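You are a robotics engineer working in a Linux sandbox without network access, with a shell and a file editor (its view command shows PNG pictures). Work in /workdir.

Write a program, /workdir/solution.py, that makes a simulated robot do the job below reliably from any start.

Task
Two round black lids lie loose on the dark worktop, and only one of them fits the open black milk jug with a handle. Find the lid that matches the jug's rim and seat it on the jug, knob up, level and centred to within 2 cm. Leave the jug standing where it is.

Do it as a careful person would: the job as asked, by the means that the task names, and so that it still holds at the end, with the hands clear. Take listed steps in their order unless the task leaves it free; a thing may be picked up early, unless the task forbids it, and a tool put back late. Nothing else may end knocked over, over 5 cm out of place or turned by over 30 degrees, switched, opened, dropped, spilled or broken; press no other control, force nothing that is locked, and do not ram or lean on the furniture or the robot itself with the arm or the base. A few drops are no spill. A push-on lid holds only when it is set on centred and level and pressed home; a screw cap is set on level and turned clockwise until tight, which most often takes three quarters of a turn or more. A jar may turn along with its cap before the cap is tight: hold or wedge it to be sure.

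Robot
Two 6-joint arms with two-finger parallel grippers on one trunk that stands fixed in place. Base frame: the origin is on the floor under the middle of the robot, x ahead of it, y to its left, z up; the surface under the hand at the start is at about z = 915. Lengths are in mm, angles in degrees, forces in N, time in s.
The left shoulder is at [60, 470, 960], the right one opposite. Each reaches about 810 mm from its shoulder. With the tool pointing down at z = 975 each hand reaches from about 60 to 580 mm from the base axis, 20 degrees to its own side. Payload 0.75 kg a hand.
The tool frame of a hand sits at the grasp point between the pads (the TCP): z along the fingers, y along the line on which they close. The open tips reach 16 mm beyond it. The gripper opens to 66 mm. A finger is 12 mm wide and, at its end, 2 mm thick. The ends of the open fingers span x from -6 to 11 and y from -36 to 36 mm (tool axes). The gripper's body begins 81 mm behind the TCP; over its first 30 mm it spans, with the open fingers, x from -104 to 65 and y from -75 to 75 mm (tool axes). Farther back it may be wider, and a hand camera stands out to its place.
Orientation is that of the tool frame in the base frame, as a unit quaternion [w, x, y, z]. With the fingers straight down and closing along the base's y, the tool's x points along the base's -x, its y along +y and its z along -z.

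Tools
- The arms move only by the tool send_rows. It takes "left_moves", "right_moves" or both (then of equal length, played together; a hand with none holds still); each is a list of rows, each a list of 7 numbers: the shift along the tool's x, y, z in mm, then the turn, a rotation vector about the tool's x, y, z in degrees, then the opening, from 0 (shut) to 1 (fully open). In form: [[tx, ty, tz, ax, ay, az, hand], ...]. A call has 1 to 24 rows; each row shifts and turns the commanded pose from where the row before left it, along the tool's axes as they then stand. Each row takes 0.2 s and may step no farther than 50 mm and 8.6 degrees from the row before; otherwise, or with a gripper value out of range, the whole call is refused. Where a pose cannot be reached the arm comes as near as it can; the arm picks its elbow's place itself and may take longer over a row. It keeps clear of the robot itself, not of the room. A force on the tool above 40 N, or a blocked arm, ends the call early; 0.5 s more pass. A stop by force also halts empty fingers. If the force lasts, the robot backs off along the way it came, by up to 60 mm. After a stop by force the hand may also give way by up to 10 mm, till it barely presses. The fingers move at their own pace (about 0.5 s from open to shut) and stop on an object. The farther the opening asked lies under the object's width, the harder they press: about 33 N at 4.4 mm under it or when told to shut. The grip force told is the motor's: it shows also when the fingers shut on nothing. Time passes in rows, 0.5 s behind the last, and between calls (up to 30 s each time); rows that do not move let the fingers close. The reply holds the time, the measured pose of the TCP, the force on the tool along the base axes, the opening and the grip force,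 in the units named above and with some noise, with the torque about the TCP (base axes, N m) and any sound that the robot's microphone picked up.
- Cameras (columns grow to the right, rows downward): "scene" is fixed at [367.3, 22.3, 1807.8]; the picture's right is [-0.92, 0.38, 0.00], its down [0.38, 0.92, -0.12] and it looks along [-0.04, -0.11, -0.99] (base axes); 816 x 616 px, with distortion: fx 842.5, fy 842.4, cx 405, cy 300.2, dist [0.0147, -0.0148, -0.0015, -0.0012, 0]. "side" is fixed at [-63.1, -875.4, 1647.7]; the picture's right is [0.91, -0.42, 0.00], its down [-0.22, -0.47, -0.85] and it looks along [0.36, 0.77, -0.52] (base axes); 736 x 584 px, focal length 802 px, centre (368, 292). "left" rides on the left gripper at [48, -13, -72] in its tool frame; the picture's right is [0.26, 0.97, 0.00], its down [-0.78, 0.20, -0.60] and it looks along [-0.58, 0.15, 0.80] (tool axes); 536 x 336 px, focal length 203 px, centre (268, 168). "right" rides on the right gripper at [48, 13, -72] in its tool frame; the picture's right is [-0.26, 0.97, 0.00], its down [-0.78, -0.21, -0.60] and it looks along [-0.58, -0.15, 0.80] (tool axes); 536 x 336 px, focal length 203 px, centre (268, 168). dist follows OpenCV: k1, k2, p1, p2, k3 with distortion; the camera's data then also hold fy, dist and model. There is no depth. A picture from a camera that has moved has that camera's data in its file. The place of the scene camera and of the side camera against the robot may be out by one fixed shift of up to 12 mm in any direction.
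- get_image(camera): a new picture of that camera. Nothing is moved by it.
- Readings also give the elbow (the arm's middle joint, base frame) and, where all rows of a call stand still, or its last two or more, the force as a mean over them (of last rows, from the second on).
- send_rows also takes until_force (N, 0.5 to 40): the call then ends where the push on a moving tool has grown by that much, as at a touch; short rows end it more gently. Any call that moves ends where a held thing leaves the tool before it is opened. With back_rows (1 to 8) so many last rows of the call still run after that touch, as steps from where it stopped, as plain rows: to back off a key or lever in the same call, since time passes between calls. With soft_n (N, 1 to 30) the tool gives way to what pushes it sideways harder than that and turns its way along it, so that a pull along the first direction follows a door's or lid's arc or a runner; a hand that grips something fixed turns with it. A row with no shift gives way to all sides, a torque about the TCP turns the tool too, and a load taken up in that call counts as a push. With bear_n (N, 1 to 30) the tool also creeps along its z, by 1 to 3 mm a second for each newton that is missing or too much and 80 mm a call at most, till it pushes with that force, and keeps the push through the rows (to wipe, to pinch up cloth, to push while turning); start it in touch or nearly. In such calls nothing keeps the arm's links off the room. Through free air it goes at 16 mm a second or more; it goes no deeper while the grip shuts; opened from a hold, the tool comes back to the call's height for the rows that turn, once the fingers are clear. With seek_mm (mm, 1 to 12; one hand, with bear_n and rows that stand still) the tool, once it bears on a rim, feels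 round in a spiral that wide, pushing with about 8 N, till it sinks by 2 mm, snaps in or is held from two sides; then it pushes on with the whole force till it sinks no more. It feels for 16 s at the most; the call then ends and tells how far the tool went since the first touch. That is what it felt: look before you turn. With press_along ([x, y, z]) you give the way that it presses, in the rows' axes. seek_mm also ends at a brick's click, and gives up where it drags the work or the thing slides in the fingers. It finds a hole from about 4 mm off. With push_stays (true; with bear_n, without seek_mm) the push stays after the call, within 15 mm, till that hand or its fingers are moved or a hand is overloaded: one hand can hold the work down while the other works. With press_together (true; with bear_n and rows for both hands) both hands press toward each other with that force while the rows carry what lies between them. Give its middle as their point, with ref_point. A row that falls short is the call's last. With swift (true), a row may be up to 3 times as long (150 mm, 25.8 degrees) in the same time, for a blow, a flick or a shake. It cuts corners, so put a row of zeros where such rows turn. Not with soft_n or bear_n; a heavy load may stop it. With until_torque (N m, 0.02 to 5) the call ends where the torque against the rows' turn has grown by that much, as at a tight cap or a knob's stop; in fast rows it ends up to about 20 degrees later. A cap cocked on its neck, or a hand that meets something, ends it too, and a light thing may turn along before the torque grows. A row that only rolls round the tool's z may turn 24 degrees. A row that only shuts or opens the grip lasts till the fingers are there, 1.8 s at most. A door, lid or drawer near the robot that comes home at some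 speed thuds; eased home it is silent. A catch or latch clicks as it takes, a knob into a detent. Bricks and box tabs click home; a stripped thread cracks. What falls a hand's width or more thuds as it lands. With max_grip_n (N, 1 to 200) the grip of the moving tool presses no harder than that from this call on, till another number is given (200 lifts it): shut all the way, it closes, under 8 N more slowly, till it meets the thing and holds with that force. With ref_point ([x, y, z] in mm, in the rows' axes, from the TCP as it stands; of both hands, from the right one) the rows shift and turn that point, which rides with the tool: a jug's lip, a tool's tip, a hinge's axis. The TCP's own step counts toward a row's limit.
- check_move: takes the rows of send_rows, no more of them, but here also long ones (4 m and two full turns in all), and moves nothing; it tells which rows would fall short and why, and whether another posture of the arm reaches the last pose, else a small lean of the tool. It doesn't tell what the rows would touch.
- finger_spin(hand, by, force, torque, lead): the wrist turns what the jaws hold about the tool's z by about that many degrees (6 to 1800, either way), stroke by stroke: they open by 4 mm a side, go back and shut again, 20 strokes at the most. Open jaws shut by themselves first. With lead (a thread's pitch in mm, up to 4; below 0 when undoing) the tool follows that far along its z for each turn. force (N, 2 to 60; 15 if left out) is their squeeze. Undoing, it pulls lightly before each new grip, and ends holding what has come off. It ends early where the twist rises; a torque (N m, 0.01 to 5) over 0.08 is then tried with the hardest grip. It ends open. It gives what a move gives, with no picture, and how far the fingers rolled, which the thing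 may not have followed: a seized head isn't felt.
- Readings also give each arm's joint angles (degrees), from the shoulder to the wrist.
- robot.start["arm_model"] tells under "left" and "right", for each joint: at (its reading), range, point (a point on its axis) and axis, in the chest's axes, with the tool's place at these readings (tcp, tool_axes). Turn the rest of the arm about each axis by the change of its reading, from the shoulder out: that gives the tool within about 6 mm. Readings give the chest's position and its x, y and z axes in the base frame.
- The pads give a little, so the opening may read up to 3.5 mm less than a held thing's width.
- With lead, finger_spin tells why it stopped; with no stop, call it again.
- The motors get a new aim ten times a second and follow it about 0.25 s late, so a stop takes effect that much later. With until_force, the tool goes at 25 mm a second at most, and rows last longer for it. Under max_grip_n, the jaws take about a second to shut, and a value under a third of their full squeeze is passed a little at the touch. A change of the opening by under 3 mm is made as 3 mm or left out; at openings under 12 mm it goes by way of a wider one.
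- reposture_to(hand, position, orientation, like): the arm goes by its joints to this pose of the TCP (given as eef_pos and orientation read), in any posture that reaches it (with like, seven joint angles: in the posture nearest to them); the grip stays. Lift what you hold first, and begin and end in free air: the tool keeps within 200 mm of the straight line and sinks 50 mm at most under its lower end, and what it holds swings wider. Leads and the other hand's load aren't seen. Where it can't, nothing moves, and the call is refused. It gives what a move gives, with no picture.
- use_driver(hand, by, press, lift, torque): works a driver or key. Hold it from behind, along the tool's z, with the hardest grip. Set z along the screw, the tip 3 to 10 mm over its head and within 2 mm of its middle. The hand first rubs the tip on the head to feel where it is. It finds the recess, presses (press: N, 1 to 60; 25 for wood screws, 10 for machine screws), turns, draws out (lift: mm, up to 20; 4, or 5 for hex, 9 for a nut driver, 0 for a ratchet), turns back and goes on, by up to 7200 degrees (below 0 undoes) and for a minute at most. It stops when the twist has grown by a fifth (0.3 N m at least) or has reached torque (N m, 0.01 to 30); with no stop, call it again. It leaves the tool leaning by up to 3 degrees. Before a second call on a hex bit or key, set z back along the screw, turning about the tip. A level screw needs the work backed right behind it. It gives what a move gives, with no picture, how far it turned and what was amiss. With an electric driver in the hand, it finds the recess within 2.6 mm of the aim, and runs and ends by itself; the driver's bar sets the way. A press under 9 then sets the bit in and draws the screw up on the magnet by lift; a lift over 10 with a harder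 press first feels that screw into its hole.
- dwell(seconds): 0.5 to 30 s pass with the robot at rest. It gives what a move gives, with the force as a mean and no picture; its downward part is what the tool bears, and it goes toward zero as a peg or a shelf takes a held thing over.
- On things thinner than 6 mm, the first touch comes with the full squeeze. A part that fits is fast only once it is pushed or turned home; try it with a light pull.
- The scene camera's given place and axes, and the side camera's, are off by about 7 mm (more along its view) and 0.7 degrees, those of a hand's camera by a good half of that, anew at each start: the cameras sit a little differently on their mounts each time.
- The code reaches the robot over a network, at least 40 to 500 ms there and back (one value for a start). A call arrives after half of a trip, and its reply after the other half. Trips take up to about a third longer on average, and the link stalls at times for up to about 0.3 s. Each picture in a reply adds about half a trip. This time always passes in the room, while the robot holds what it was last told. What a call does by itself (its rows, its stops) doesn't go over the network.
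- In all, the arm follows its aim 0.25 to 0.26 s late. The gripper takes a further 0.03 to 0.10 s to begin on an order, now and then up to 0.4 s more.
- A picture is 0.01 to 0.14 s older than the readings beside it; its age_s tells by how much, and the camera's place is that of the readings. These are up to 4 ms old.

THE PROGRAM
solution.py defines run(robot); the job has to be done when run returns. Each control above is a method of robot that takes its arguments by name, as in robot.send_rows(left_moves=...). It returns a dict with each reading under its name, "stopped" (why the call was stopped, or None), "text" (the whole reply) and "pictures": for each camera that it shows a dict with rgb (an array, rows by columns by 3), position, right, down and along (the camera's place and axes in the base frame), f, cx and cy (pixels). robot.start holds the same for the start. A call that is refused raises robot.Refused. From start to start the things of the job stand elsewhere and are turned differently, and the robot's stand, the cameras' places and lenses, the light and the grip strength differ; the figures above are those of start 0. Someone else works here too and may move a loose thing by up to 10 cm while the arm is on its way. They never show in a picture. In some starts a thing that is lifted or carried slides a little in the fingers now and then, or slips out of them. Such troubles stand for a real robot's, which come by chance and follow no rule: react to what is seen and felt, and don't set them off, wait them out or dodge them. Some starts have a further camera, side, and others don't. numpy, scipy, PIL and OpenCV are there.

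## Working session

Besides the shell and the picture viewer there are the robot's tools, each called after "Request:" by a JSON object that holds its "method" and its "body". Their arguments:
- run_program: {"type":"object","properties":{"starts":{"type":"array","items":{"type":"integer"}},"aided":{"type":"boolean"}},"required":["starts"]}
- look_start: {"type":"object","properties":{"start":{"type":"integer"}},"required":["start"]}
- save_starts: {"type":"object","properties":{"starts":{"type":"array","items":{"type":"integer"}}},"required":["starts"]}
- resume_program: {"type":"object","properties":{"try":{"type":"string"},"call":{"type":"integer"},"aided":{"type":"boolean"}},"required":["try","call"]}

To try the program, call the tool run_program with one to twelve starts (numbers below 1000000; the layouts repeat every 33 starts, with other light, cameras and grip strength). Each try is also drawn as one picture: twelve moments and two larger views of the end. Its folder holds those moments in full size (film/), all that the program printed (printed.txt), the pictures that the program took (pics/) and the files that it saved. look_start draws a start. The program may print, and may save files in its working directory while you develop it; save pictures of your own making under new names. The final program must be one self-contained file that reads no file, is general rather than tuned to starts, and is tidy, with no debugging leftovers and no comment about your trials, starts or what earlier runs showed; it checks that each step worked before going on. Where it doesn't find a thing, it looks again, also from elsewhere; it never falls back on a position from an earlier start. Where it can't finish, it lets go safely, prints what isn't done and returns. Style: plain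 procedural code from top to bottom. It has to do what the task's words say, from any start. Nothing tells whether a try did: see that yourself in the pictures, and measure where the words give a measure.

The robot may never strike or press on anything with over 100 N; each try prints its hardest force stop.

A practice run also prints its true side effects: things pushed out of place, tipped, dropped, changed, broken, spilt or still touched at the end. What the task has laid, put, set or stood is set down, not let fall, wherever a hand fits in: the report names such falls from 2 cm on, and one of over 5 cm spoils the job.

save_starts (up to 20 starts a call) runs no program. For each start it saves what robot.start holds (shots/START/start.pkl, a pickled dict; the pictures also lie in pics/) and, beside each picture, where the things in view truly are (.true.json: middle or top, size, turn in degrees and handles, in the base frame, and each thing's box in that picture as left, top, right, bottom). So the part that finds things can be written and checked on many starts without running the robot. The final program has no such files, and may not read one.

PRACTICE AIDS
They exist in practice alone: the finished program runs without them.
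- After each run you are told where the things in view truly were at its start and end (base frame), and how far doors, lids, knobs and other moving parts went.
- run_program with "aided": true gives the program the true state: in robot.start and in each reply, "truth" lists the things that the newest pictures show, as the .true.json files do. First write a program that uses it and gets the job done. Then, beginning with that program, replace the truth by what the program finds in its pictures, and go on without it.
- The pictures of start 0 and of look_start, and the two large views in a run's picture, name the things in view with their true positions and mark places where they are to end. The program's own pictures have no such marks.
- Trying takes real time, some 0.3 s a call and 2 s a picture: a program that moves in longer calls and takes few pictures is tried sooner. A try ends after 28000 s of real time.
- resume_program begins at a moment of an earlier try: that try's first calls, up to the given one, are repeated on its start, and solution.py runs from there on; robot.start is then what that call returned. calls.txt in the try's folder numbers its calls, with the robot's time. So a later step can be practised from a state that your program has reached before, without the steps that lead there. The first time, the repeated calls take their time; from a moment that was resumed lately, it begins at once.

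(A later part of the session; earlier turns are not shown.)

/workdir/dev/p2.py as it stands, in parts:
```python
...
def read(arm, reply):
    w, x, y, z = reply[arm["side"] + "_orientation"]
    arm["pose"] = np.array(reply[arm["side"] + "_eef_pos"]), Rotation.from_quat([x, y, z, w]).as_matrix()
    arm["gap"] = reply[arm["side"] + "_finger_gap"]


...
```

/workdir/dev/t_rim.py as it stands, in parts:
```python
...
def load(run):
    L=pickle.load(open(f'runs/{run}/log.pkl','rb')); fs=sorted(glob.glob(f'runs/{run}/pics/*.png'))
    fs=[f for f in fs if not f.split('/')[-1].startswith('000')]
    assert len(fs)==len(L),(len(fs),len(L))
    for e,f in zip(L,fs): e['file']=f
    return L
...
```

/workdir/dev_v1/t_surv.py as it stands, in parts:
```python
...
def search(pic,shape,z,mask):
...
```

```bash
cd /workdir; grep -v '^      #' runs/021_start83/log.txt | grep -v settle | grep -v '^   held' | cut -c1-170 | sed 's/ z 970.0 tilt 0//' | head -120
```

```text
mount [ 7.7  4.  -3.9]
mount [-5.1  1.4  3.8]
survey 3 [ 497.7   64.2 1025. ] [ 380.6 -179.9  915. ] False lid [374.0, -177.0, 932.0] tilt 0 jug [491.8  65.7]
plan left t 55 cost 0.1  az -64 el 42 -> az -35 el 76
   fit 6 JUG [ 490.6   60.9 1031. ] d [-7.1 -3.3  6. ] ax [0.8 3. ] 0.54 lid [374.0, -177.0, 932.0] tilt 0 jug [491.8  65.7]
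gauged left [-6.   0.8  4.2] [-3.   0.8  0. ]
plan left t 55 cost 0.0  az -65 el 46 -> az -37 el 78
   fit 11 LID [ 372.  -182.6  920.5] d [-2.6 -3.5  1.3] ax [0.9 3.1] 0.53 lid [374.0, -177.0, 932.0] tilt 0 jug [491.8  65.7]
   fit 14 LID [ 371.  -181.5  919.4] d [-0.9  1.1 -1.1] ax [0.9 3.3] 0.45 lid [374.0, -177.0, 932.0] tilt 0 jug [491.8  65.7]
   fit 16 LID [ 370.1 -180.9  918.5] d [-0.9  0.6 -0.9] ax [0.9 3.1] 0.45 lid [374.0, -177.0, 932.0] tilt 0 jug [491.8  65.7]
picked 19 gap 20.1 held [23.   0.  19.5]
   fit 25 LID [ 461.5   87.5 1063. ] ax [2.1 1.8] 0.36 lid [466.0, 92.0, 1076.0] tilt 2 jug [491.8  65.7]
   fit 25 JUG [ 479.4   85.2 1033. ] d [-12.4  20.1   3.8] ax [0.9 2.5] 0.17 lid [466.0, 92.0, 1076.0] tilt 2 jug [491.8  65.7]
   fit 27 LID [ 455.    47.9 1070.1] ax [1.2 1.9] 0.36 lid [460.0, 53.0, 1083.0] tilt 1 jug [491.8  65.7]
   fit 27 JUG [ 493.2   59.5 1024.5] d [ 1.5 -5.6 -4.7] ax [0.5 3. ] 0.33 lid [460.0, 53.0, 1083.0] tilt 1 jug [491.8  65.7]
   fit 35 LID [ 485.2   68.3 1036. ] ax [1.3 1.8] 0.37 lid [490.0, 73.0, 1049.0] tilt 2 jug [491.8  65.7]
   fit 35 JUG [ 487.6   60.8 1029. ] d [-5.9 -0.4  3.2] ax [0.5 3.3] 0.44 lid [490.0, 73.0, 1049.0] tilt 2 jug [491.8  65.7]
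   fit 49 LID [ 480.4   66.8 1041.3] ax [-0.   3.6] 0.33 lid [485.0, 72.0, 1054.0] tilt 0 jug [491.8  65.7]
   fit 49 JUG [ 487.3   60.4 1028.9] d [-0.2 -0.2 -0. ] ax [0.5 3.3] 0.43 lid [485.0, 72.0, 1054.0] tilt 0 jug [491.8  65.7]
   fit 66 LID [ 479.9   67.  1040.3] ax [0.4 3.7] 0.35 lid [484.0, 72.0, 1053.0] tilt 1 jug [491.8  65.7]
   fit 66 JUG [ 487.3   60.4 1029.3] d [-0.1  0.   0.4] ax [0.5 3.5] 0.39 lid [484.0, 72.0, 1053.0] tilt 1 jug [491.8  65.7]
lined up 39 calls h 11.3 miss [-6.4  4.8] tilt 0.3 0.35 0.39 slid 2
survey 72 [ 497.7   64.2 1025. ] [ 492.6   66.6 1019. ] True lid [486.0, 69.0, 1040.0] tilt 9 jug [491.8  65.7]
plan left t 55 cost 0.1  az -37 el 80 -> az -37 el 78
   fit 75 LID [ 481.2   62.2 1029.8] d [-5.5 -5.3  6.5] ax [3.  1.8] 0.37 lid [486.0, 69.0, 1040.0] tilt 9 jug [491.8  65.7]
   fit 75 LID [ 480.4   63.1 1029.1] d [-6.3 -4.4  5.8] ax [ 5.5 -1.3] 0.40 lid [486.0, 69.0, 1040.0] tilt 9 jug [491.8  65.7]
   fit 75 LID [ 479.8   63.2 1030. ] d [-6.8 -4.3  6.7] ax [ 7.3 -1.2] 0.49 lid [486.0, 69.0, 1040.0] tilt 9 jug [491.8  65.7]
   fit 75 LID [ 480.5   62.1 1029.8] d [-6.2 -5.3  6.5] ax [5.4 2.9] 0.32 lid [486.0, 69.0, 1040.0] tilt 9 jug [491.8  65.7]
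   fit 75 LID [ 482.5   60.5 1032.6] d [-4.2 -7.   9.3] ax [1.1 7.4] 0.29 lid [486.0, 69.0, 1040.0] tilt 9 jug [491.8  65.7]
   fit 75 LID [ 484.6   61.7 1033. ] d [-2.1 -5.8  9.7] ax [-7.2  3.7] 0.31 lid [486.0, 69.0, 1040.0] tilt 9 jug [491.8  65.7]
   fit 75 LID [ 482.1   62.8 1032.4] d [-4.6 -4.6  9.1] ax [-2.   1.3] 0.35 lid [486.0, 69.0, 1040.0] tilt 9 jug [491.8  65.7]
   fit 78 LID [ 480.7   64.8 1028.3] d [ 0.9  1.6 -1.6] ax [ 7.2 -1.3] 0.47 lid [486.0, 69.0, 1040.0] tilt 9 jug [491.8  65.7]
   fit 78 LID [ 481.4   64.4 1029.1] d [ 1.5  1.3 -0.8] ax [ 9.6 -2.4] 0.40 lid [486.0, 69.0, 1040.0] tilt 9 jug [491.8  65.7]
   fit 78 LID [ 480.1   65.  1028.7] d [ 0.3  1.8 -1.2] ax [ 8.  -1.5] 0.42 lid [486.0, 69.0, 1040.0] tilt 9 jug [491.8  65.7]
   fit 78 LID [ 481.5   63.4 1027. ] d [ 1.7  0.3 -2.9] ax [9.5 0.6] 0.31 lid [486.0, 69.0, 1040.0] tilt 9 jug [491.8  65.7]
   fit 78 LID [ 481.6   63.4 1027. ] d [ 1.7  0.2 -3. ] ax [8.4 0.2] 0.39 lid [486.0, 69.0, 1040.0] tilt 9 jug [491.8  65.7]
   fit 78 LID [ 483.2   63.7 1027.3] d [ 3.3  0.6 -2.6] ax [ 6.5 -0.7] 0.42 lid [486.0, 69.0, 1040.0] tilt 9 jug [491.8  65.7]
   fit 78 LID [ 481.1   64.6 1028.2] d [ 1.3  1.5 -1.8] ax [ 6.5 -1.5] 0.42 lid [486.0, 69.0, 1040.0] tilt 9 jug [491.8  65.7]
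   fit 80 LID [ 481.7   64.3 1027.2] d [ 0.9 -0.5 -1.2] ax [ 7.  -1.4] 0.42 lid [486.0, 69.0, 1040.0] tilt 9 jug [491.8  65.7]
   fit 80 LID [ 481.3   64.3 1027.1] d [ 0.6 -0.5 -1.3] ax [ 8.9 -5.5] 0.23 lid [486.0, 69.0, 1040.0] tilt 9 jug [491.8  65.7]
   fit 80 LID [ 481.9   64.2 1027.4] d [ 1.2 -0.6 -0.9] ax [11.4 -3.2] 0.31 lid [486.0, 69.0, 1040.0] tilt 9 jug [491.8  65.7]
   fit 80 LID [ 480.1   64.1 1027.8] d [-0.6 -0.7 -0.6] ax [12.6  1.4] 0.24 lid [486.0, 69.0, 1040.0] tilt 9 jug [491.8  65.7]
   fit 80 LID [ 481.5   63.1 1026.7] d [ 0.8 -1.6 -1.7] ax [5.8 4.4] 0.24 lid [486.0, 69.0, 1040.0] tilt 9 jug [491.8  65.7]
   fit 80 LID [ 482.3   64.1 1026.8] d [ 1.6 -0.6 -1.5] ax [ 6.3 -0.4] 0.37 lid [486.0, 69.0, 1040.0] tilt 9 jug [491.8  65.7]
   fit 80 LID [ 482.5   64.2 1028.1] d [ 1.8 -0.5 -0.2] ax [ 3.6 -0.7] 0.29 lid [486.0, 69.0, 1040.0] tilt 9 jug [491.8  65.7]
picked 85 gap 20.1 held [21.  -0.  18.4]
   fit 91 LID [ 458.1   87.6 1065.9] ax [2.1 2.1] 0.40 lid [463.0, 92.0, 1079.0] tilt 2 jug [491.8  65.7]
   fit 91 JUG [ 491.8   65.1 1029.2] d [0. 0. 0.] ax [0.8 3. ] 0.00 lid [463.0, 92.0, 1079.0] tilt 2 jug [491.8  65.7]
   fit 93 LID [ 456.4   48.4 1070.3] ax [1.3 2.7] 0.37 lid [462.0, 54.0, 1083.0] tilt 1 jug [491.8  65.7]
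   fit 93 JUG [ 507.    61.2 1015.3] d [ 15.2  -3.9 -14. ] ax [0.1 3.3] 0.36 lid [462.0, 54.0, 1083.0] tilt 1 jug [491.8  65.7]
   fit 102 LID [ 506.5   64.7 1029.4] ax [-0.3  3.1] 0.38 lid [510.0, 69.0, 1042.0] tilt 0 jug [491.8  65.7]
   fit 102 JUG [ 507.1   63.6 1016.3] d [0. 0. 0.] ax [0.1 3.3] 0.00 lid [510.0, 69.0, 1042.0] tilt 0 jug [491.8  65.7]
lined up 9 calls h 13.1 miss [ 0.5 -0.7] tilt 0.5 0.38 0.00 slid 0
   fit 104 LID [ 507.5   65.3 1029. ] ax [-0.4  3.2] 0.36 lid [511.0, 70.0, 1042.0] tilt 0 jug [491.8  65.7]
depth 104 -13.1 tilt 0.6 (1042.0, 0)
   fit 117 LID [ 504.7   65.1 1029.1] ax [-0.2  3. ] 0.36 lid [509.0, 70.0, 1042.0] tilt 0 jug [491.8  65.7]
   fit 117 JUG [ 507.1   63.7 1016.3] d [0. 0. 0.] ax [0.1 3.3] 0.00 lid [509.0, 70.0, 1042.0] tilt 0 jug [491.8  65.7]
   fit 127 LID [ 504.4   65.8 1029. ] ax [-0.2  3. ] 0.37 lid [508.0, 70.0, 1042.0] tilt 0 jug [491.8  65.7]
   fit 127 JUG [ 507.1   63.7 1016.4] d [0. 0. 0.] ax [0.1 3.3] 0.00 lid [508.0, 70.0, 1042.0] tilt 0 jug [491.8  65.7]
lined up 23 calls h 12.6 miss [-1.6  0.3] tilt 0.5 0.37 0.00 slid -0
   fit 129 LID [ 505.9   65.7 1028.7] ax [-0.6  3.3] 0.36 lid [509.0, 70.0, 1042.0] tilt 0 jug [491.8  65.7]
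depth 129 -12.9 tilt 0.8 (1042.0, 0)
   fit 131 LID [ 508.1   64.6 1028.9] ax [-0.4  3.3] 0.38 lid [511.0, 69.0, 1042.0] tilt 0 jug [492.8  65.7]
   fit 131 JUG [ 507.1   63.8 1016.3] d [0. 0. 0.] ax [0.1 3.3] 0.00 lid [511.0, 69.0, 1042.0] tilt 0 jug [492.8  65.7]
lined up 2 calls h 12.6 miss [ 2.1 -0.8] tilt 0.5 0.38 0.00 slid 0
   fit 133 LID [ 509.8   63.9 1029.1] ax [0.6 2.6] 0.36 lid [514.0, 68.0, 1043.0] tilt 1 jug [493.8  65.7] z 971.0 tilt 1
depth 133 -13.4 tilt 0.9 (1043.0, 1)
   fit 146 LID [ 506.2   63.8 1029. ] ax [-0.1  3. ] 0.34 lid [510.0, 68.0, 1042.0] tilt 0 jug [492.8  65.7]
   fit 146 JUG [ 507.1   63.8 1016.4] d [0. 0. 0.] ax [0.1 3.3] 0.00 lid [510.0, 68.0, 1042.0] tilt 0 jug [492.8  65.7]
   fit 157 LID [ 505.2   65.4 1028.9] ax [-0.2  3.1] 0.38 lid [509.0, 70.0, 1042.0] tilt 0 jug [492.1  65.5]
   fit 157 JUG [ 507.1   63.8 1016.5] d [0. 0. 0.] ax [0.1 3.3] 0.00 lid [509.0, 70.0, 1042.0] tilt 0 jug [492.1  65.5]
lined up 24 calls h 12.4 miss [-0.8 -0.1] tilt 0.4 0.38 0.00 slid 0
   fit 159 LID [ 505.4   65.7 1028.5] ax [0. 3.] 0.37 lid [509.0, 70.0, 1042.0] tilt 0 jug [492.1  65.5]
depth 159 -12.4 tilt 0.4 (1042.0, 0)
   fit 174 LID [ 501.7   63.2 1029.1] ax [0.3 3.1] 0.41 lid [506.0, 67.0, 1042.0] tilt 0 jug [492.8  65.7] z 970.0 tilt 1
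   fit 174 JUG [ 511.    63.9 1014.8] d [ 3.9  0.  -1.7] ax [0.  3.3] 0.33 lid [506.0, 67.0, 1042.0] tilt 0 jug [492.8  65.7] z 970.0 tilt 1
   fit 185 LID [ 504.7   68.4 1028.8] ax [-0.1  3. ] 0.36 lid [509.0, 73.0, 1042.0] tilt 0 jug [493.1  65.5]
   fit 185 JUG [ 507.1   63.9 1016.8] d [0. 0. 0.] ax [0.1 3.3] 0.00 lid [509.0, 73.0, 1042.0] tilt 0 jug [493.1  65.5]
   fit 196 LID [ 504.5   67.4 1029.1] ax [-0.  3.] 0.36 lid [508.0, 72.0, 1042.0] tilt 0 jug [493.1  65.5]
   fit 196 JUG [ 507.1   63.9 1016.7] d [0. 0. 0.] ax [0.1 3.3] 0.00 lid [508.0, 72.0, 1042.0] tilt 0 jug [493.1  65.5]
lined up 37 calls h 12.5 miss [-1.5  1.8] tilt 0.4 0.36 0.00 slid 0
   fit 198 LID [ 504.5   67.3 1028.8] ax [-0.1  3. ] 0.39 lid [508.0, 72.0, 1042.0] tilt 0 jug [493.1  65.5]
depth 198 -12.5 tilt 0.4 (1042.0, 0)
   fit 209 LID [ 508.4   61.9 1029. ] ax [-0.   3.3] 0.36 lid [512.0, 66.0, 1042.0] tilt 0 jug [494.1  65.5]
   fit 209 JUG [ 507.1   63.9 1016.5] d [0. 0. 0.] ax [0.1 3.3] 0.00 lid [512.0, 66.0, 1042.0] tilt 0 jug [494.1  65.5]
   fit 218 LID [ 508.3   63.5 1028.6] ax [-0.  3.] 0.35 lid [512.0, 68.0, 1042.0] tilt 0 jug [493.1  65.5]
   fit 218 JUG [ 507.1   63.9 1016.6] d [0. 0. 0.] ax [0.1 3.3] 0.00 lid [512.0, 68.0, 1042.0] tilt 0 jug [493.1  65.5]
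lined up 20 calls h 11.9 miss [ 2.2 -2. ] tilt 0.4 0.35 0.00 slid 0
STOPPED 219 left in row  : the force on the tool passed its limit at 40  el 74.60000000000001 lag [0. 0. 0. 0. 0. 0.]
   fit 221 LID [ 509.3   64.  1028.2] ax [-0.1  3. ] 0.37 lid [513.0, 69.0, 1042.0] tilt 0 jug [493.1  65.5]
depth 221 -11.9 tilt 0.4 (1042.0, 0)
survey 240 [ 497.7   64.2 1025. ] [ 495.1   64.9 1019. ] True lid [489.0, 67.0, 1040.0] tilt 8 jug [493.8  63.3]
plan left t 55 cost 0.1  az -37 el 79 -> az -37 el 78
   fit 243 LID [ 485.    59.8 1030. ] d [-4.2 -5.9  6.7] ax [0.9 3.2] 0.32 lid [489.0, 67.0, 1040.0] tilt 8 jug [493.8  63.3]
   fit 243 LID [ 482.    62.1 1030.5] d [-7.2 -3.6  7.2] ax [ 7.  -1.3] 0.43 lid [489.0, 67.0, 1040.0] tilt 8 jug [493.8  63.3]
   fit 243 LID [ 482.4   61.9 1030.6] d [-6.7 -3.8  7.4] ax [ 8.  -1.5] 0.43 lid [489.0, 67.0, 1040.0] tilt 8 jug [493.8  63.3]
   fit 243 LID [ 485.4   58.2 1029.5] d [-3.8 -7.5  6.2] ax [5.7 4.7] 0.30 lid [489.0, 67.0, 1040.0] tilt 8 jug [493.8  63.3]
   fit 243 LID [ 487.5   56.7 1027.9] d [-1.6 -9.1  4.7] ax [1.4 5.4] 0.33 lid [489.0, 67.0, 1040.0] tilt 8 jug [493.8  63.3]
   fit 243 LID [ 486.8   59.8 1033.4] d [-2.4 -5.9 10.2] ax [-4.5  5.4] 0.33 lid [489.0, 67.0, 1040.0] tilt 8 jug [493.8  63.3]
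   fit 243 LID [ 496.9   58.1 1026. ] d [ 7.7 -7.7  2.8] ax [-6.5  0.7] 0.25 lid [489.0, 67.0, 1040.0] tilt 8 jug [493.8  63.3]
   fit 246 LID [ 484.4   62.8 1028.2] d [ 2.   0.9 -2.4] ax [ 6.8 -0.9] 0.47 lid [489.0, 67.0, 1040.0] tilt 8 jug [493.8  63.3]
   fit 246 LID [ 484.5   62.6 1027.8] d [ 2.   0.7 -2.8] ax [ 6.6 -2.6] 0.45 lid [489.0, 67.0, 1040.0] tilt 8 jug [493.8  63.3]
   fit 246 LID [ 483.4   63.  1028.4] d [ 0.9  1.1 -2.2] ax [11.3 -3.7] 0.34 lid [489.0, 67.0, 1040.0] tilt 8 jug [493.8  63.3]
   fit 246 LID [ 483.5   62.7 1029.9] d [ 1.1  0.8 -0.7] ax [11.3 -1.5] 0.31 lid [489.0, 67.0, 1040.0] tilt 8 jug [493.8  63.3]
   fit 246 LID [ 485.5   62.1 1027.6] d [ 3.1  0.2 -3. ] ax [ 6.6 -0.7] 0.46 lid [489.0, 67.0, 1040.0] tilt 8 jug [493.8  63.3]
   fit 246 LID [ 484.5   62.7 1028.1] d [ 2.1  0.8 -2.5] ax [ 6.7 -0.9] 0.47 lid [489.0, 67.0, 1040.0] tilt 8 jug [493.8  63.3]
   fit 246 LID [ 484.5   62.6 1028. ] d [ 2.   0.7 -2.6] ax [ 6.5 -1.6] 0.46 lid [489.0, 67.0, 1040.0] tilt 8 jug [493.8  63.3]
   fit 252 LID [ 483.7   62.8 1027.6] d [-0.8  0.1 -0.5] ax [ 7.1 -1.3] 0.38 lid [489.0, 67.0, 1040.0] tilt 8 jug [493.8  63.3]
   fit 252 LID [ 485.5   63.7 1024.3] d [ 1.   1.  -3.8] ax [ 5.9 -5. ] 0.32 lid [489.0, 67.0, 1040.0] tilt 8 jug [493.8  63.3]
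   fit 252 LID [ 485.3   62.5 1027.3] d [ 0.7 -0.2 -0.8] ax [12.  -3.5] 0.29 lid [489.0, 67.0, 1040.0] tilt 8 jug [493.8  63.3]
   fit 252 LID [ 483.6   62.5 1026.6] d [-0.9 -0.2 -1.5] ax [10.3  0.7] 0.24 lid [489.0, 67.0, 1040.0] tilt 8 jug [493.8  63.3]
   fit 252 LID [ 484.8   62.3 1026.4] d [ 0.2 -0.4 -1.7] ax [5.4 3.8] 0.21 lid [489.0, 67.0, 1040.0] tilt 8 jug [493.8  63.3]
   fit 252 LID [ 484.3   62.7 1027.5] d [-0.2 -0.  -0.6] ax [1.3 0.9] 0.28 lid [489.0, 67.0, 1040.0] tilt 8 jug [493.8  63.3]
   fit 252 LID [ 484.3   62.5 1028.3] d [-0.2 -0.2  0.2] ax [ 4.9 -0.8] 0.33 lid [489.0, 67.0, 1040.0] tilt 8 jug [493.8  63.3]
picked 254 gap 20.1 held [22.1  0.  20.3]
   fit 259 LID [ 463.1   85.5 1071.1] ax [0.7 3. ] 0.37 lid [468.0, 90.0, 1084.0] tilt 1 jug [493.5  63.4]
   fit 259 JUG [ 491.8   65.1 1029.2] d [0. 0. 0.] ax [0.8 3. ] 0.00 lid [468.0, 90.0, 1084.0] tilt 1 jug [493.5  63.4]
   fit 261 LID [ 456.2   47.9 1062.4] ax [0.8 2.4] 0.38 lid [461.0, 53.0, 1075.0] tilt 1 jug [493.5  63.4]
   fit 261 JUG [ 484.    56.2 1030.5] d [-7.7 -8.9  1.3] ax [0.9 2.9] 0.44 lid [461.0, 53.0, 1075.0] tilt 1 jug [493.5  63.4]
   fit 264 LID [ 482.9   59.2 1042.8] ax [1.1 2. ] 0.39 lid [488.0, 64.0, 1056.0] tilt 1 jug [493.5  63.4]
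```

```bash
cd /workdir; grep -v '^      #' runs/021_start83/log.txt | grep -v '^   held' | cut -c1-170 | sed 's/ z 970.0 tilt 0//' | tail -32; python3 dev/show.py 1.5 021_start83:27,35,93,259,261,264,268,279
```

```text
   fit 252 LID [ 485.5   63.7 1024.3] d [ 1.   1.  -3.8] ax [ 5.9 -5. ] 0.32 lid [489.0, 67.0, 1040.0] tilt 8 jug [493.8  63.3]
   fit 252 LID [ 485.3   62.5 1027.3] d [ 0.7 -0.2 -0.8] ax [12.  -3.5] 0.29 lid [489.0, 67.0, 1040.0] tilt 8 jug [493.8  63.3]
   fit 252 LID [ 483.6   62.5 1026.6] d [-0.9 -0.2 -1.5] ax [10.3  0.7] 0.24 lid [489.0, 67.0, 1040.0] tilt 8 jug [493.8  63.3]
   fit 252 LID [ 484.8   62.3 1026.4] d [ 0.2 -0.4 -1.7] ax [5.4 3.8] 0.21 lid [489.0, 67.0, 1040.0] tilt 8 jug [493.8  63.3]
   fit 252 LID [ 484.3   62.7 1027.5] d [-0.2 -0.  -0.6] ax [1.3 0.9] 0.28 lid [489.0, 67.0, 1040.0] tilt 8 jug [493.8  63.3]
   fit 252 LID [ 484.3   62.5 1028.3] d [-0.2 -0.2  0.2] ax [ 4.9 -0.8] 0.33 lid [489.0, 67.0, 1040.0] tilt 8 jug [493.8  63.3]
  settle 1 calls tol 1.5 [-0.1 -0.2  1.7] bias [-0.   0.9 -0.5  0.2  0.3  0. ]
picked 254 gap 20.1 held [22.1  0.  20.3]
  settle 3 calls tol 4.0 [-0.3  0.4  4.7] bias [-0.2  1.  -0.  -0.1 -0.2  0.1]
   fit 259 LID [ 463.1   85.5 1071.1] ax [0.7 3. ] 0.37 lid [468.0, 90.0, 1084.0] tilt 1 jug [493.5  63.4]
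   fit 259 JUG [ 491.8   65.1 1029.2] d [0. 0. 0.] ax [0.8 3. ] 0.00 lid [468.0, 90.0, 1084.0] tilt 1 jug [493.5  63.4]
  settle 1 calls tol 4.0 [ 0.6  0.1 -3.1] bias [-0.2  0.7 -0.4 -0.1  0.2  0.1]
   fit 261 LID [ 456.2   47.9 1062.4] ax [0.8 2.4] 0.38 lid [461.0, 53.0, 1075.0] tilt 1 jug [493.5  63.4]
   fit 261 JUG [ 484.    56.2 1030.5] d [-7.7 -8.9  1.3] ax [0.9 2.9] 0.44 lid [461.0, 53.0, 1075.0] tilt 1 jug [493.5  63.4]
  settle 2 calls tol 0.7 [-0.5 -0.1 -0.1] bias [-0.1  0.5  0.1  0.1 -1.   0. ]
   fit 264 LID [ 482.9   59.2 1042.8] ax [1.1 2. ] 0.39 lid [488.0, 64.0, 1056.0] tilt 1 jug [493.5  63.4]
   fit 264 JUG [ 484.3   57.2 1031.5] d [0. 0. 0.] ax [0.9 2.9] 0.00 lid [488.0, 64.0, 1056.0] tilt 1 jug [493.5  63.4]
lined up 3 calls h 11.4 miss [-0.5  0.3] tilt 0.9 0.39 0.00 slid -0
   fit 266 LID [ 485.1   55.5 1029.4] ax [1.6 2.1] 0.39 lid [490.0, 60.0, 1043.0] tilt 2 jug [493.5  63.4]
depth 266 1.4 tilt 1.0 (1043.0, 2)
   fit 268 LID [ 485.1   55.3 1029.1] ax [-0.2  3.2] 0.39 lid [489.0, 60.0, 1042.0] tilt 0 jug [493.5  63.4]
depth 268 1.6 tilt 1.2 (1042.0, 0)
picked 269 gap 20.1 held [20.1  0.  20. ]
  settle 5 calls tol 0.7 [0.1 0.  0.6] bias [ 0.1  0.7 -0.3  0.4 -0.1  0.1]
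   fit 275 LID [ 482.4   59.1 1044.1] ax [0.4 3.6] 0.39 lid [487.0, 64.0, 1057.0] tilt 1 jug [493.5  63.4]
   fit 275 JUG [ 478.6   60.2 1035.5] d [-5.5  3.7  3.9] ax [0.9 2.8] 0.10 lid [487.0, 64.0, 1057.0] tilt 1 jug [493.5  63.4]
lined up 6 calls h 12.6 miss [-0.6  0.8] tilt 0.8 0.39 0.00 slid 0
   fit 277 LID [ 484.4   56.  1028.9] ax [0.9 2.7] 0.34 lid [488.0, 62.0, 1042.0] tilt 2 jug [493.5  63.4]
depth 277 2.6 tilt 0.2 (1042.0, 2)
   fit 279 LID [ 484.3   57.3 1028.8] ax [0.1 3. ] 0.36 lid [487.0, 63.0, 1042.0] tilt 1 jug [493.5  63.4]
depth 279 2.2 tilt 0.8 (1042.0, 1)
survey 283 [ 497.7   64.2 1025. ] [ 495.2   60.7 1019. ] True lid [489.0, 63.0, 1040.0] tilt 7 jug [493.5  63.4]
```

View /tmp/a.png

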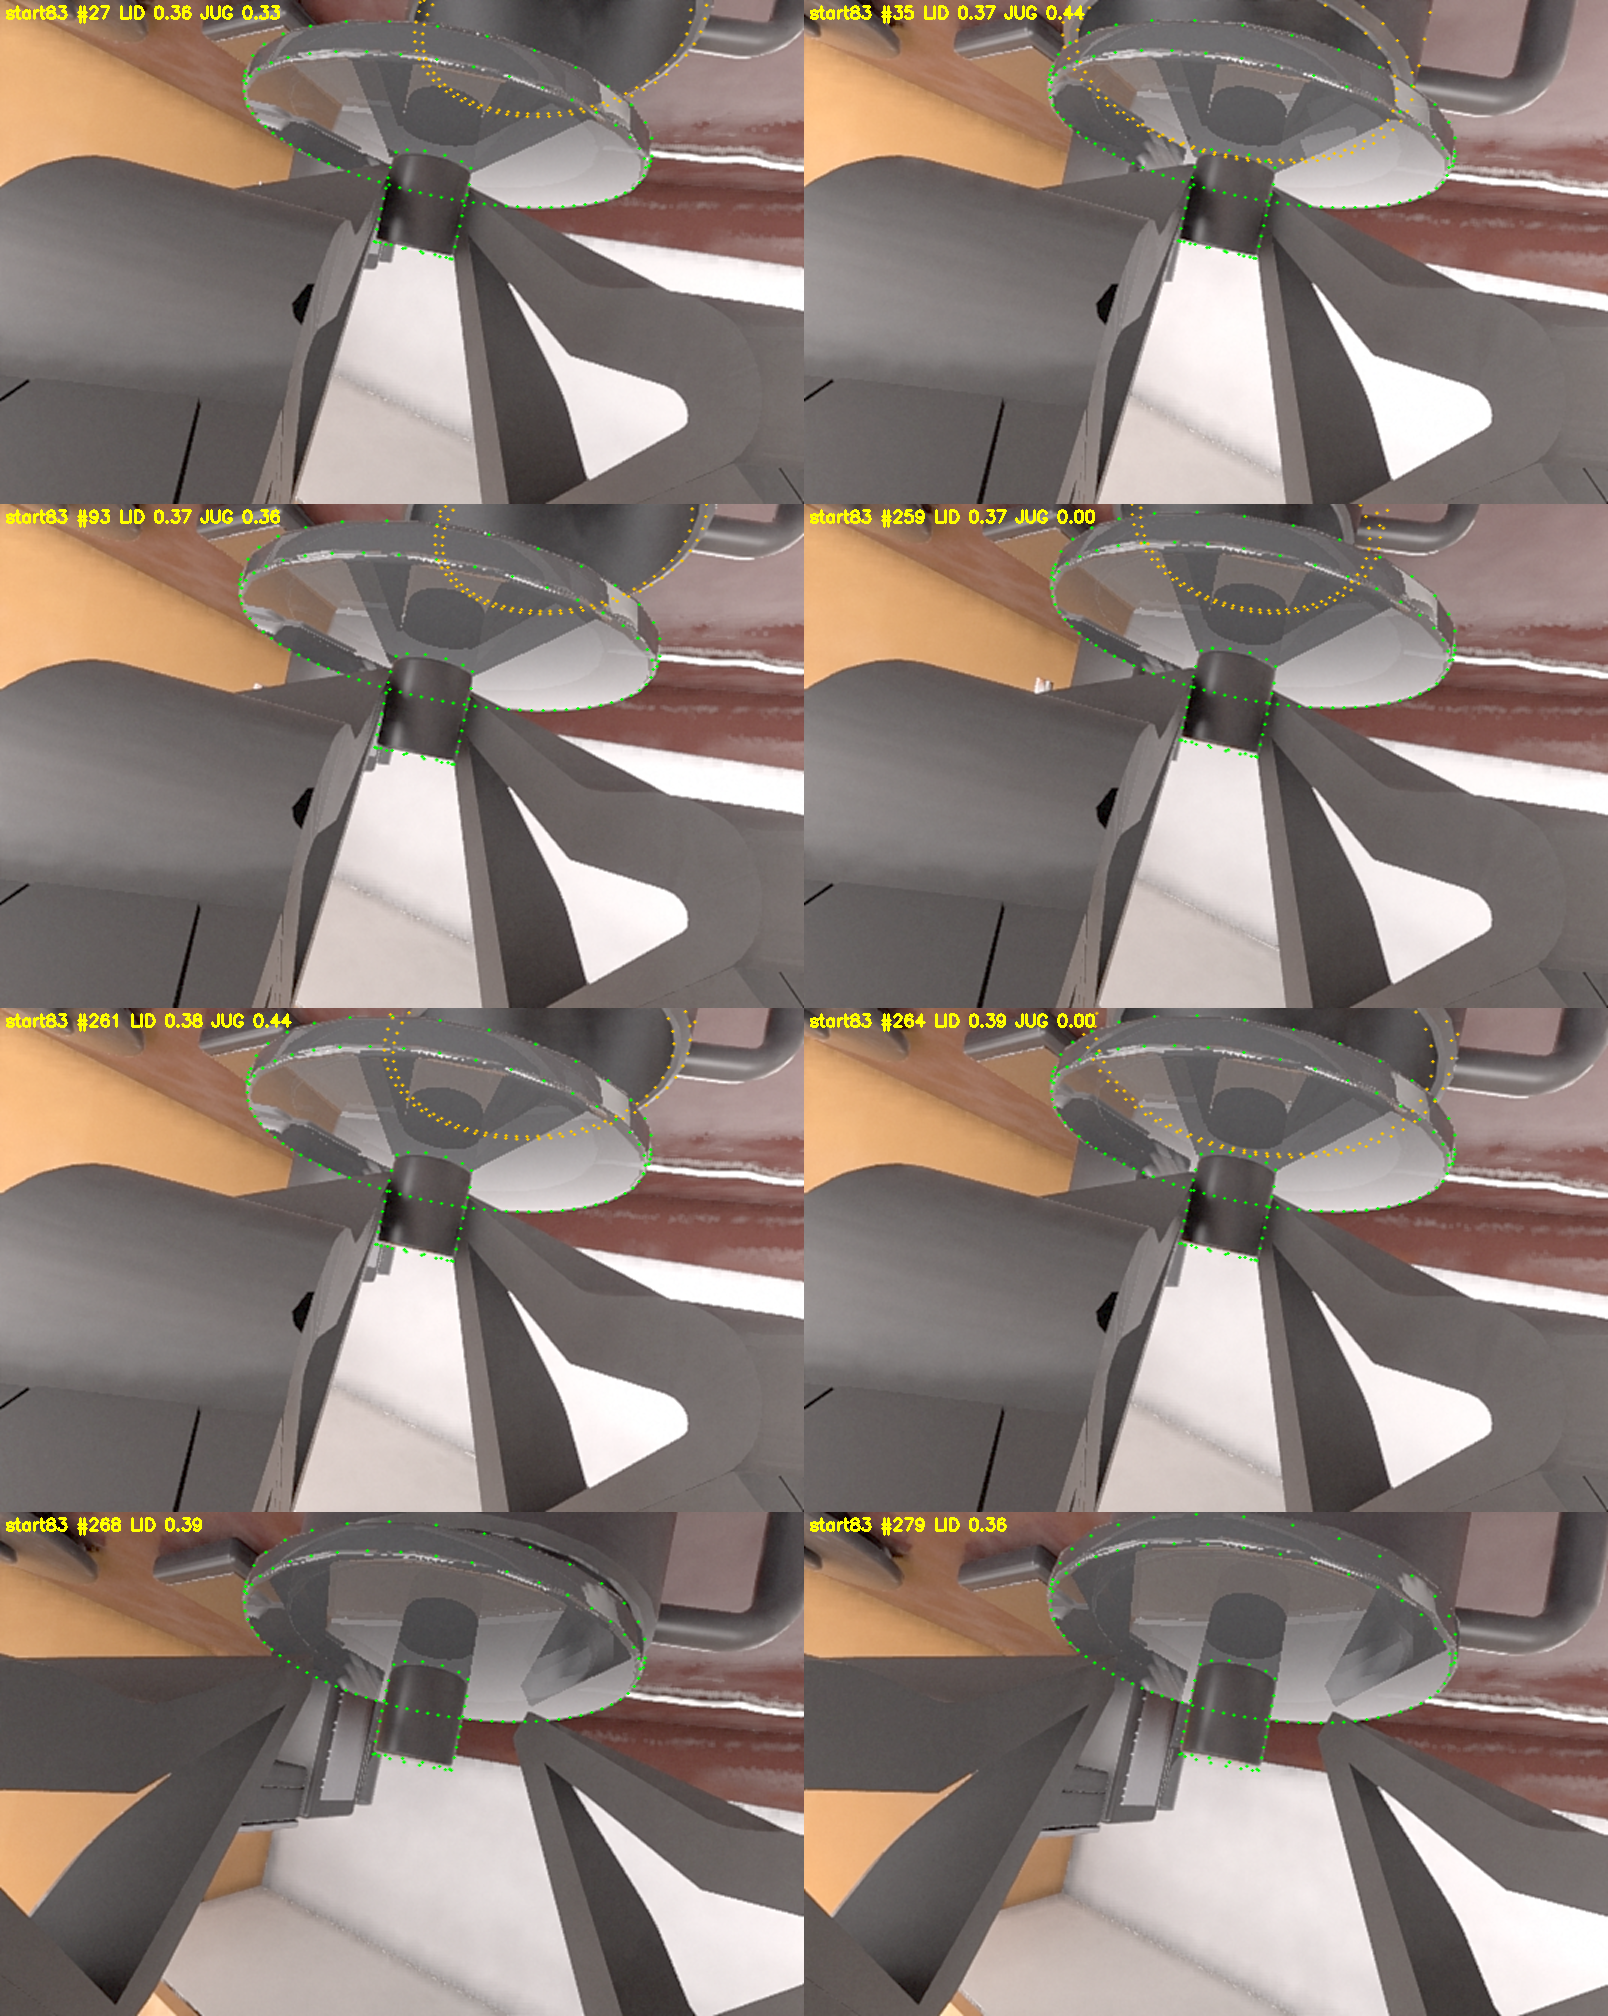

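```bash
cd /workdir
cat > dev/t_load.py <<'EOF'
import pickle,glob,numpy as np,re
np.set_printoptions(precision=1, suppress=True, linewidth=200)
D=[]
for run in sorted(glob.glob('runs/01[4-9]_*')+glob.glob('runs/021_*')):
    try: L=pickle.load(open(run+'/log.pkl','rb'))
    except Exception: continue
    H=[e for e in L if e['cam']!='scene' and e['fits'] and 'frother lid' in e['truth']]
    if len(H)<4: continue
    r,d,h=H[-1],H[-2],H[-3]
    def err(e):
        f=[f for s,f in e['fits'] if s=='LID'][0]; return f['centre']-(np.array(e['truth']['frother lid']['centre'])-(0,0,17))
    j=[f for s,f in h['fits'] if s=='JUG']
    if not j: continue
    t=h['truth'].get('frother jug')
    a=np.radians(t['yaw']); tj=np.r_[np.array(t['centre'][:2])-21*np.array([np.cos(a),np.sin(a)]),1025]
    m=re.findall(r'mount (\[.*\])',open(run+'/log.txt').read())[h['cam']=='right']
    first=[l for l in open(run+'/log.txt') if 'JUG' in l and 'fit' in l][1]
    D.append(err(h)-err(r))
    print(run[5:],h['cam'],m,'loaded-empty',D[-1],'rim-lid err',j[0]['centre']-tj-err(h),f"{j[0]['score']:.2f}",'| first look',re.search(r'd (\[.*?\])',first).group(1),re.search(r'\] (\d\.\d\d)',first).group(1))
D=np.array(D); print(D.mean(0),D.std(0))
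EOF
python3 dev/t_load.py
```

```text
014_start1 right [ 1.1 -1.1 -0.1] loaded-empty [ 1.  -0.7 -0.3] rim-lid err [-0.8  0.4 -0.6] 0.52 | first look [-4.4  0.1 -3.7] 0.54
014_start19 left [-2.8 -0.4  7.1] loaded-empty [ 0.8 -0.5  0.4] rim-lid err [-0.6  0.1 -1.1] 0.64 | first look [10.2 13.5 -5.3] 0.60
014_start46 right [-1.5  1.   2.8] loaded-empty [-1.7 -1.4  0.6] rim-lid err [-0.1  1.8 -1.8] 0.56 | first look [ 1.   6.7 -0.7] 0.64
014_start6 left [ 3.1  1.7 -2.9] loaded-empty [-2.4  1.2 -0. ] rim-lid err [ 2.  -0.4 -1. ] 0.41 | first look [-4.9 -5.9  5.8] 0.55
015_start10 left [ 2.7 -3.5 -4. ] loaded-empty [ 0.3 -0.4 -0.3] rim-lid err [-0.8  0.1  0.5] 0.45 | first look [-3.3 -3.4 -2.3] 0.40
015_start28 left [3.4 2.5 0. ] loaded-empty [-1.2 -0.5  0.3] rim-lid err [ 0.6  0.6 -0. ] 0.48 | first look [0. 0. 0.] 0.00
015_start3 left [-4.1  0.8  3.2] loaded-empty [-0.4 -0.   0.5] rim-lid err [-0.1 -0.1 -1.2] 0.59 | first look [-4.8  1.1 -1.7] 0.57
015_start5 right [ 5.  -0.2  1.1] loaded-empty [-0.4  0.3 -0.4] rim-lid err [-0.2  0.8 -1.3] 0.46 | first look [-6.   2.9  1.7] 0.47
015_start6 left [ 3.1  1.7 -2.9] loaded-empty [0.3 0.4 0. ] rim-lid err [0.3 0.  0.1] 0.48 | first look [-4.7 -5.9  5.9] 0.59
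015_start9 left [-4.4 -0.3  6.6] loaded-empty [ 0.9 -0.1 -0.5] rim-lid err [-0.9  0.3 -0.5] 0.47 | first look [4.8 5.3 9.6] 0.52
017_start18 right [-4.8 -2.4  5.4] loaded-empty [0.6 0.4 0. ] rim-lid err [-0.4 -1.  -0.7] 0.48 | first look [-2.   0.7  2.2] 0.57
017_start20 left [-0.8  0.8  1.5] loaded-empty [-7.3  3.4  0.3] rim-lid err [ 0.1 -0.9 -0.7] 0.57 | first look [ 1.7 -2.4  1.5] 0.59
017_start21 left [-0.3  0.7 -6. ] loaded-empty [-0.9 -0.1 -0.2] rim-lid err [0.3 0.4 0.4] 0.59 | first look [-1.2  2.4 -6.1] 0.43
017_start22 left [ 3.   0.5 -1.8] loaded-empty [ 0.2  0.1 -0.2] rim-lid err [ 1.1  1.1 -0.6] 0.32 | first look [ 7.9  2.7 -4.1] 0.52
017_start23 right [-2.   0.3 -1.4] loaded-empty [1.7 0.8 3.1] rim-lid err [-2.4 -1.2 -2.7] 0.48 | first look [  4.4 -10.4   0.2] 0.49
017_start28 left [3.4 2.5 0. ] loaded-empty [ 0.4 -0.8  0.4] rim-lid err [-0.   0.7 -0.7] 0.49 | first look [-1.9 -8.1 -2.3] 0.54
018_start33 left [ 3.1 -2.7  0.9] loaded-empty [-0.8  1.6  0.3] rim-lid err [-0.1 -1.7 -1.2] 0.64 | first look [-0.8  3.5 -3.3] 0.42
018_start35 right [-1.7  3.   2.1] loaded-empty [-0.8 -0.5 -0.4] rim-lid err [ 0.4  0.7 -0.7] 0.63 | first look [ 1.3 -7.4 -7.6] 0.53
018_start37 right [1.  3.1 3. ] loaded-empty [-0.1 -0.1 -0.5] rim-lid err [-0.6  1.4 -0.7] 0.60 | first look [-4.7  7.  -5.2] 0.56
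018_start40 right [ 0.5 -2.6 -2.5] loaded-empty [-1.4 -0.7 -0.1] rim-lid err [ 1.   0.5 -0.7] 0.50 | first look [1.1 3.2 3.1] 0.62
018_start41 right [-7.8  4.   2.9] loaded-empty [ 0.1 -0.6 -0. ] rim-lid err [ 1.6 -0.3 -0.8] 0.64 | first look [ 3.7 -4.5  1.9] 0.57
018_start44 right [ 2.  -1.  -1.9] loaded-empty [-0.6  0.3  0.1] rim-lid err [-0.1 -0.8 -0.6] 0.54 | first look [ 1.5 -0.6  2.2] 0.59
018_start45 left [ 2.2  1.5 -2. ] loaded-empty [-0.6 -0.8  0.1] rim-lid err [ 0.6  0.7 -0.9] 0.48 | first look [1.1 6.9 6.9] 0.62
018_start47 right [ 1.7 -1.   1.4] loaded-empty [-0.1 -0.3  0.1] rim-lid err [ 0.2  0.7 -0.9] 0.53 | first look [ 7.9 -3.5  4.4] 0.57
018_start48 left [-3.3  0.8 -4.9] loaded-empty [0.5 0.2 0.3] rim-lid err [ 1.1  0.3 -2.1] 0.47 | first look [-10.8   2.1   0.7] 0.46
018_start49 left [-0.7  1.1  0.4] loaded-empty [-0.1  0.3 -0.5] rim-lid err [ 0.3 -0.  -0.1] 0.46 | first look [-3.5  7.4  4.4] 0.21
019_start50 right [-5.2 -2.4  7.8] loaded-empty [ 0.5 -0.3 -0.3] rim-lid err [-0.1  0.4 -0.4] 0.59 | first look [-2.6  0.6 -1. ] 0.61
019_start57 left [-2.5  5.8  5. ] loaded-empty [0.1 0.7 0.2] rim-lid err [ 0.5 -0.6 -0.1] 0.61 | first look [-1.7 -1.4  1.2] 0.61
019_start58 right [-5.1 -0.2  6.1] loaded-empty [-1.  -1.   0.3] rim-lid err [-0.2  0.4 -1.3] 0.63 | first look [-4.4  5.2  2.5] 0.62
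019_start59 right [ 0.1 -0.5 -2.2] loaded-empty [ 0.1 -0.5 -0.3] rim-lid err [ 0.9  0.4 -0.6] 0.45 | first look [ 4.2 -0.4  1.7] 0.60
019_start60 right [1.1 3.2 0.8] loaded-empty [-1.8 -1.6  0.4] rim-lid err [ 0.5  0.1 -1.2] 0.50 | first look [ 3.2 -0.5 -0.2] 0.55
019_start62 left [-5.7  2.8  4.9] loaded-empty [ 0.1 -1.  -0.3] rim-lid err [ 0.1  1.6 -0.1] 0.60 | first look [2.4 1.  7.1] 0.59
019_start63 right [1.  2.6 1.1] loaded-empty [0.3 0.6 0. ] rim-lid err [ 0.8 -0.2 -2.4] 0.40 | first look [-5.5  3.2  0.1] 0.48
019_start64 left [-0.5  2.3 -0.1] loaded-empty [-6.   1.6  0.2] rim-lid err [ 1.   0.9 -1. ] 0.68 | first look [-3.7  7.4 -4.8] 0.51
019_start65 right [ 2.2 -3.2 -2.5] loaded-empty [-0.9 -0.2 -0.1] rim-lid err [ 0.5 -0.2 -1.1] 0.52 | first look [-1.2  0.2 -0.8] 0.56
021_start83 left [ 7.7  4.  -3.9] loaded-empty [-1.8  0.8  0.3] rim-lid err [-10.3   1.7   6.4] 0.10 | first look [-12.4  20.1   3.8] 0.17
021_start85 right [-3.5  3.1  2.5] loaded-empty [-2.1 -0.1 -5.8] rim-lid err [-0.1  0.6  5.2] 0.47 | first look [-1.2  3.5  2.5] 0.57
021_start86 left [ 0.7 -0.3 -3.8] loaded-empty [-1.   0.3 -0.2] rim-lid err [ 0.1 -1.2 -0.8] 0.57 | first look [ 1.6 -1.6  1.9] 0.66
021_start87 right [ 4.5 -1.3 -5.5] loaded-empty [-0.9 -0.7  0.2] rim-lid err [-0.1  1.  -0.5] 0.38 | first look [-2.4  3.4  1.8] 0.53
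[-0.7 -0.  -0.1] [1.7 0.9 1.1]
```

```bash
cd /workdir; for r in 017_start20 019_start64; do echo == $r; cut -c1-200 runs/$r/log.txt | tail -22; done
```

```text
== 017_start20
      #31 t56.6 left 2 [611.9, 11.3, 1067.1] gap 20.5 F [-28.2, 22.8, -10.2] q [39.0, 46.3, 0.0, 32.9, 3.9, 45.2, -2.7] lag [ 0.2 -0.1  0.5  0.  -0.8  0.2]
  settle 2 calls tol 0.7 [-0.3 -0.6 -0.2] bias [ 0.2 -0.1  0.5  0.  -0.8  0.2]
   fit 32 LID [ 614.8    8.9 1039.5] ax [1.4 0.6] 0.34 lid [610.0, 2.0, 1053.0] tilt 1 jug [611.1   2.2] z 970.0 tilt 0
   held [20.7  0.9 18.7] slid -0.0 swung 1.1
   fit 32 JUG [ 616.1    8.2 1027.7] d [ 0.3 -0.1  0.3] ax [1.  1.8] 0.57 lid [610.0, 2.0, 1053.0] tilt 1 jug [611.1   2.2] z 970.0 tilt 0
lined up 3 calls h 11.7 miss [-0.5 -0.5] tilt 1.2 0.34 0.57 slid -0
      #33 t59.3 left 7 [616.8, 9.6, 1052.0] gap 20.5 F [-27.6, 20.6, -7.2] q [38.8, 48.3, 0.0, 31.8, 3.9, 45.1, -2.4] lag [ 0.  -0.4  1.6  0.1 -0.7  0.4]
   fit 34 LID [ 619.2    7.2 1024.3] ax [1.7 0.7] 0.34 lid [614.0, 0.0, 1037.0] tilt 2 jug [611.1   1.2] z 971.0 tilt 1
   held [20.7  0.7 18.7] slid -0.0 swung 0.6
depth 34 2.5 tilt 1.2 (1037.0, 2)
      #35 t61.2 left 2 [618.4, 8.4, 1051.0] gap 66.0 F [6.5, -6.5, 7.4] q [38.8, 49.1, 0.0, 30.6, 4.1, 45.4, -2.4] lag [ 0.  -1.3  3.1 -0.  -1.3  0.5]
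   fit 36 LID [ 621.1    6.5 1022.1] ax [0.9 1.6] 0.27 lid [609.0, 3.0, 1036.0] tilt 0 jug [610.1   2.2] z 970.0 tilt 0
   held [21.7  1.3 19.3] slid -1.2 swung 0.7
depth 36 5.4 tilt 0.2 (1036.0, 0)
      #37 t64.7 left 10 [604.8, 19.7, 1131.4] gap 66.0 F [9.0, -7.6, 6.4] q [38.7, 42.0, 0.0, 31.4, 4.1, 45.8, -2.8]
STOPPED 37 left in row  ): the force on the tool passed its limit at 40 el 20.099999999999998 lag [0. 0. 0. 0. 0. 0.]
      #38 t66.1 left 4 [602.5, 21.7, 1137.6] gap 66.0 F [-26.2, 21.0, -13.5] q [38.7, 40.9, 0.0, 32.6, 4.1, 45.4, -2.8]
STOPPED 38 left in row  : the force on the tool passed its limit at 40  el 21.3 lag [0. 0. 0. 0. 0. 0.]
      #39 t67.4 left 3 [603.9, 20.0, 1131.3] gap 66.0 F [15.3, -12.4, 1.8] q [38.7, 41.0, 0.0, 33.6, 4.3, 44.2, -2.9] lag [-0.  -1.9 -0.3 -0.3  0.2  0.2]
      #40 t69.7 left 8 [525.1, 83.1, 1190.1] gap 66.0 F [18.5, -15.1, 10.8] q [38.8, 14.6, 0.0, 65.9, 4.9, 37.9, -3.7] lag [-0.  -1.5 -0.8 -0.2  0.7  0.2]
      #41 t75.0 left 23 [161.8, 414.2, 1173.6] gap 66.0 F [7.3, -4.8, 10.5] q [27.9, -40.6, 0.0, 101.4, 0.5, 118.0, 27.8] lag [-0.7  1.  -1.8 -1.8  1.7  0.2]
survey 42 [ 617.6   -8.4 1025. ] [ 616.2   -7.7 1019. ] True lid [609.0, 3.0, 1036.0] tilt 0 jug [610.1   2.2] z 970.0 tilt 0
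== 019_start64
  settle 2 calls tol 4.0 [-0.7  1.7 -0.7] bias [-0.2  0.9 -0.9 -0.4 -0.1  0.2]
   fit 32 LID [ 480.6   88.7 1060.6] ax [ 0.3 -2.4] 0.42 lid [482.0, 92.0, 1077.0] tilt 3 jug [509.4  70.7] z 970.0 tilt 0
   held [19.7  0.4 18.4] slid 1.6 swung 0.4
   fit 32 JUG [ 509.3   68.9 1023.9] d [-1.6  2.2  2.8] ax [-1.2 -3.1] 0.67 lid [482.0, 92.0, 1077.0] tilt 3 jug [509.4  70.7] z 970.0 tilt 0
      #33 t63.7 left 4 [503.6, 68.4, 1063.4] gap 20.5 F [-11.7, 13.0, -2.9] q [46.1, 16.9, 0.0, 82.6, -24.7, 29.5, 26.9] lag [-0.   0.6 -0.6  0.1 -0.7  0.3]
  settle 1 calls tol 0.7 [-0.1  0.2  0.3] bias [-0.1  0.6 -0.6  0.1 -0.7  0.3]
   fit 34 LID [ 507.    68.3 1036.5] ax [-1.2 -3.3] 0.42 lid [509.0, 72.0, 1053.0] tilt 1 jug [509.4  70.7] z 970.0 tilt 0
   held [20.2  0.4 18.1] slid 1.4 swung 0.4
   fit 34 JUG [ 508.3   67.8 1024.5] d [-0.5  0.3  0.1] ax [-1.3 -3.1] 0.68 lid [509.0, 72.0, 1053.0] tilt 1 jug [509.4  70.7] z 970.0 tilt 0
lined up 2 calls h 12.0 miss [0.1 0.1] tilt 0.3 0.42 0.68 slid 1
      #35 t66.2 left 7 [507.0, 64.7, 1048.2] gap 20.5 F [-12.4, 13.2, -1.2] q [46.1, 18.7, 0.0, 82.3, -25.0, 29.0, 27.1] lag [-0.   0.8 -0.2 -0.  -0.2  0.3]
   fit 36 LID [ 510.2   65.  1021.2] ax [-0.1 -4.2] 0.42 lid [512.0, 68.0, 1038.0] tilt 2 jug [509.7  70.7] z 970.0 tilt 1
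   held [20.2  0.5 18.3] slid 1.3 swung 0.4
depth 36 2.1 tilt 1.7 (1038.0, 2)
      #37 t68.0 left 2 [507.6, 64.6, 1046.7] gap 66.0 F [-10.1, 12.4, -2.5] q [46.1, 18.9, 0.0, 82.2, -25.1, 29.0, 27.1] lag [-0.1  0.6 -0.3 -0.  -0.1  0.1]
   fit 38 LID [ 512.    66.7 1019.3] ax [-1.6 -3.1] 0.32 lid [508.0, 72.0, 1036.0] tilt 0 jug [509.7  71.7] z 970.0 tilt 0
   held [20.5  2.5 18.5] slid 0.9 swung 1.5
depth 38 5.1 tilt 0.2 (1036.0, 0)
      #39 t70.8 left 9 [496.2, 75.9, 1124.8] gap 66.0 F [10.0, -9.8, -1.3] q [46.0, 11.5, 0.0, 82.1, -24.7, 29.0, 26.7] lag [-0.1 -1.6 -0.2 -0.2 -0.1  0.2]
      #40 t72.3 left 4 [494.3, 78.0, 1199.7] gap 66.0 F [-7.2, 5.9, -11.0] q [46.0, 11.5, 0.0, 68.2, -17.8, 41.2, 18.4] lag [-0.1 -0.5 -0.7 -0.2  0.   0.3]
      #41 t77.4 left 22 [161.5, 417.2, 1179.9] gap 66.0 F [6.4, -1.3, 7.3] q [26.7, -39.9, 0.0, 99.6, 0.5, 119.7, 27.0] lag [-2.2  0.3 -0.1 -2.7 -0.2 -0.7]
survey 42 [ 514.9   61.7 1025. ] [ 514.8   62.5 1019. ] True lid [508.0, 72.0, 1036.0] tilt 0 jug [509.7  71.7] z 970.0 tilt 0
```

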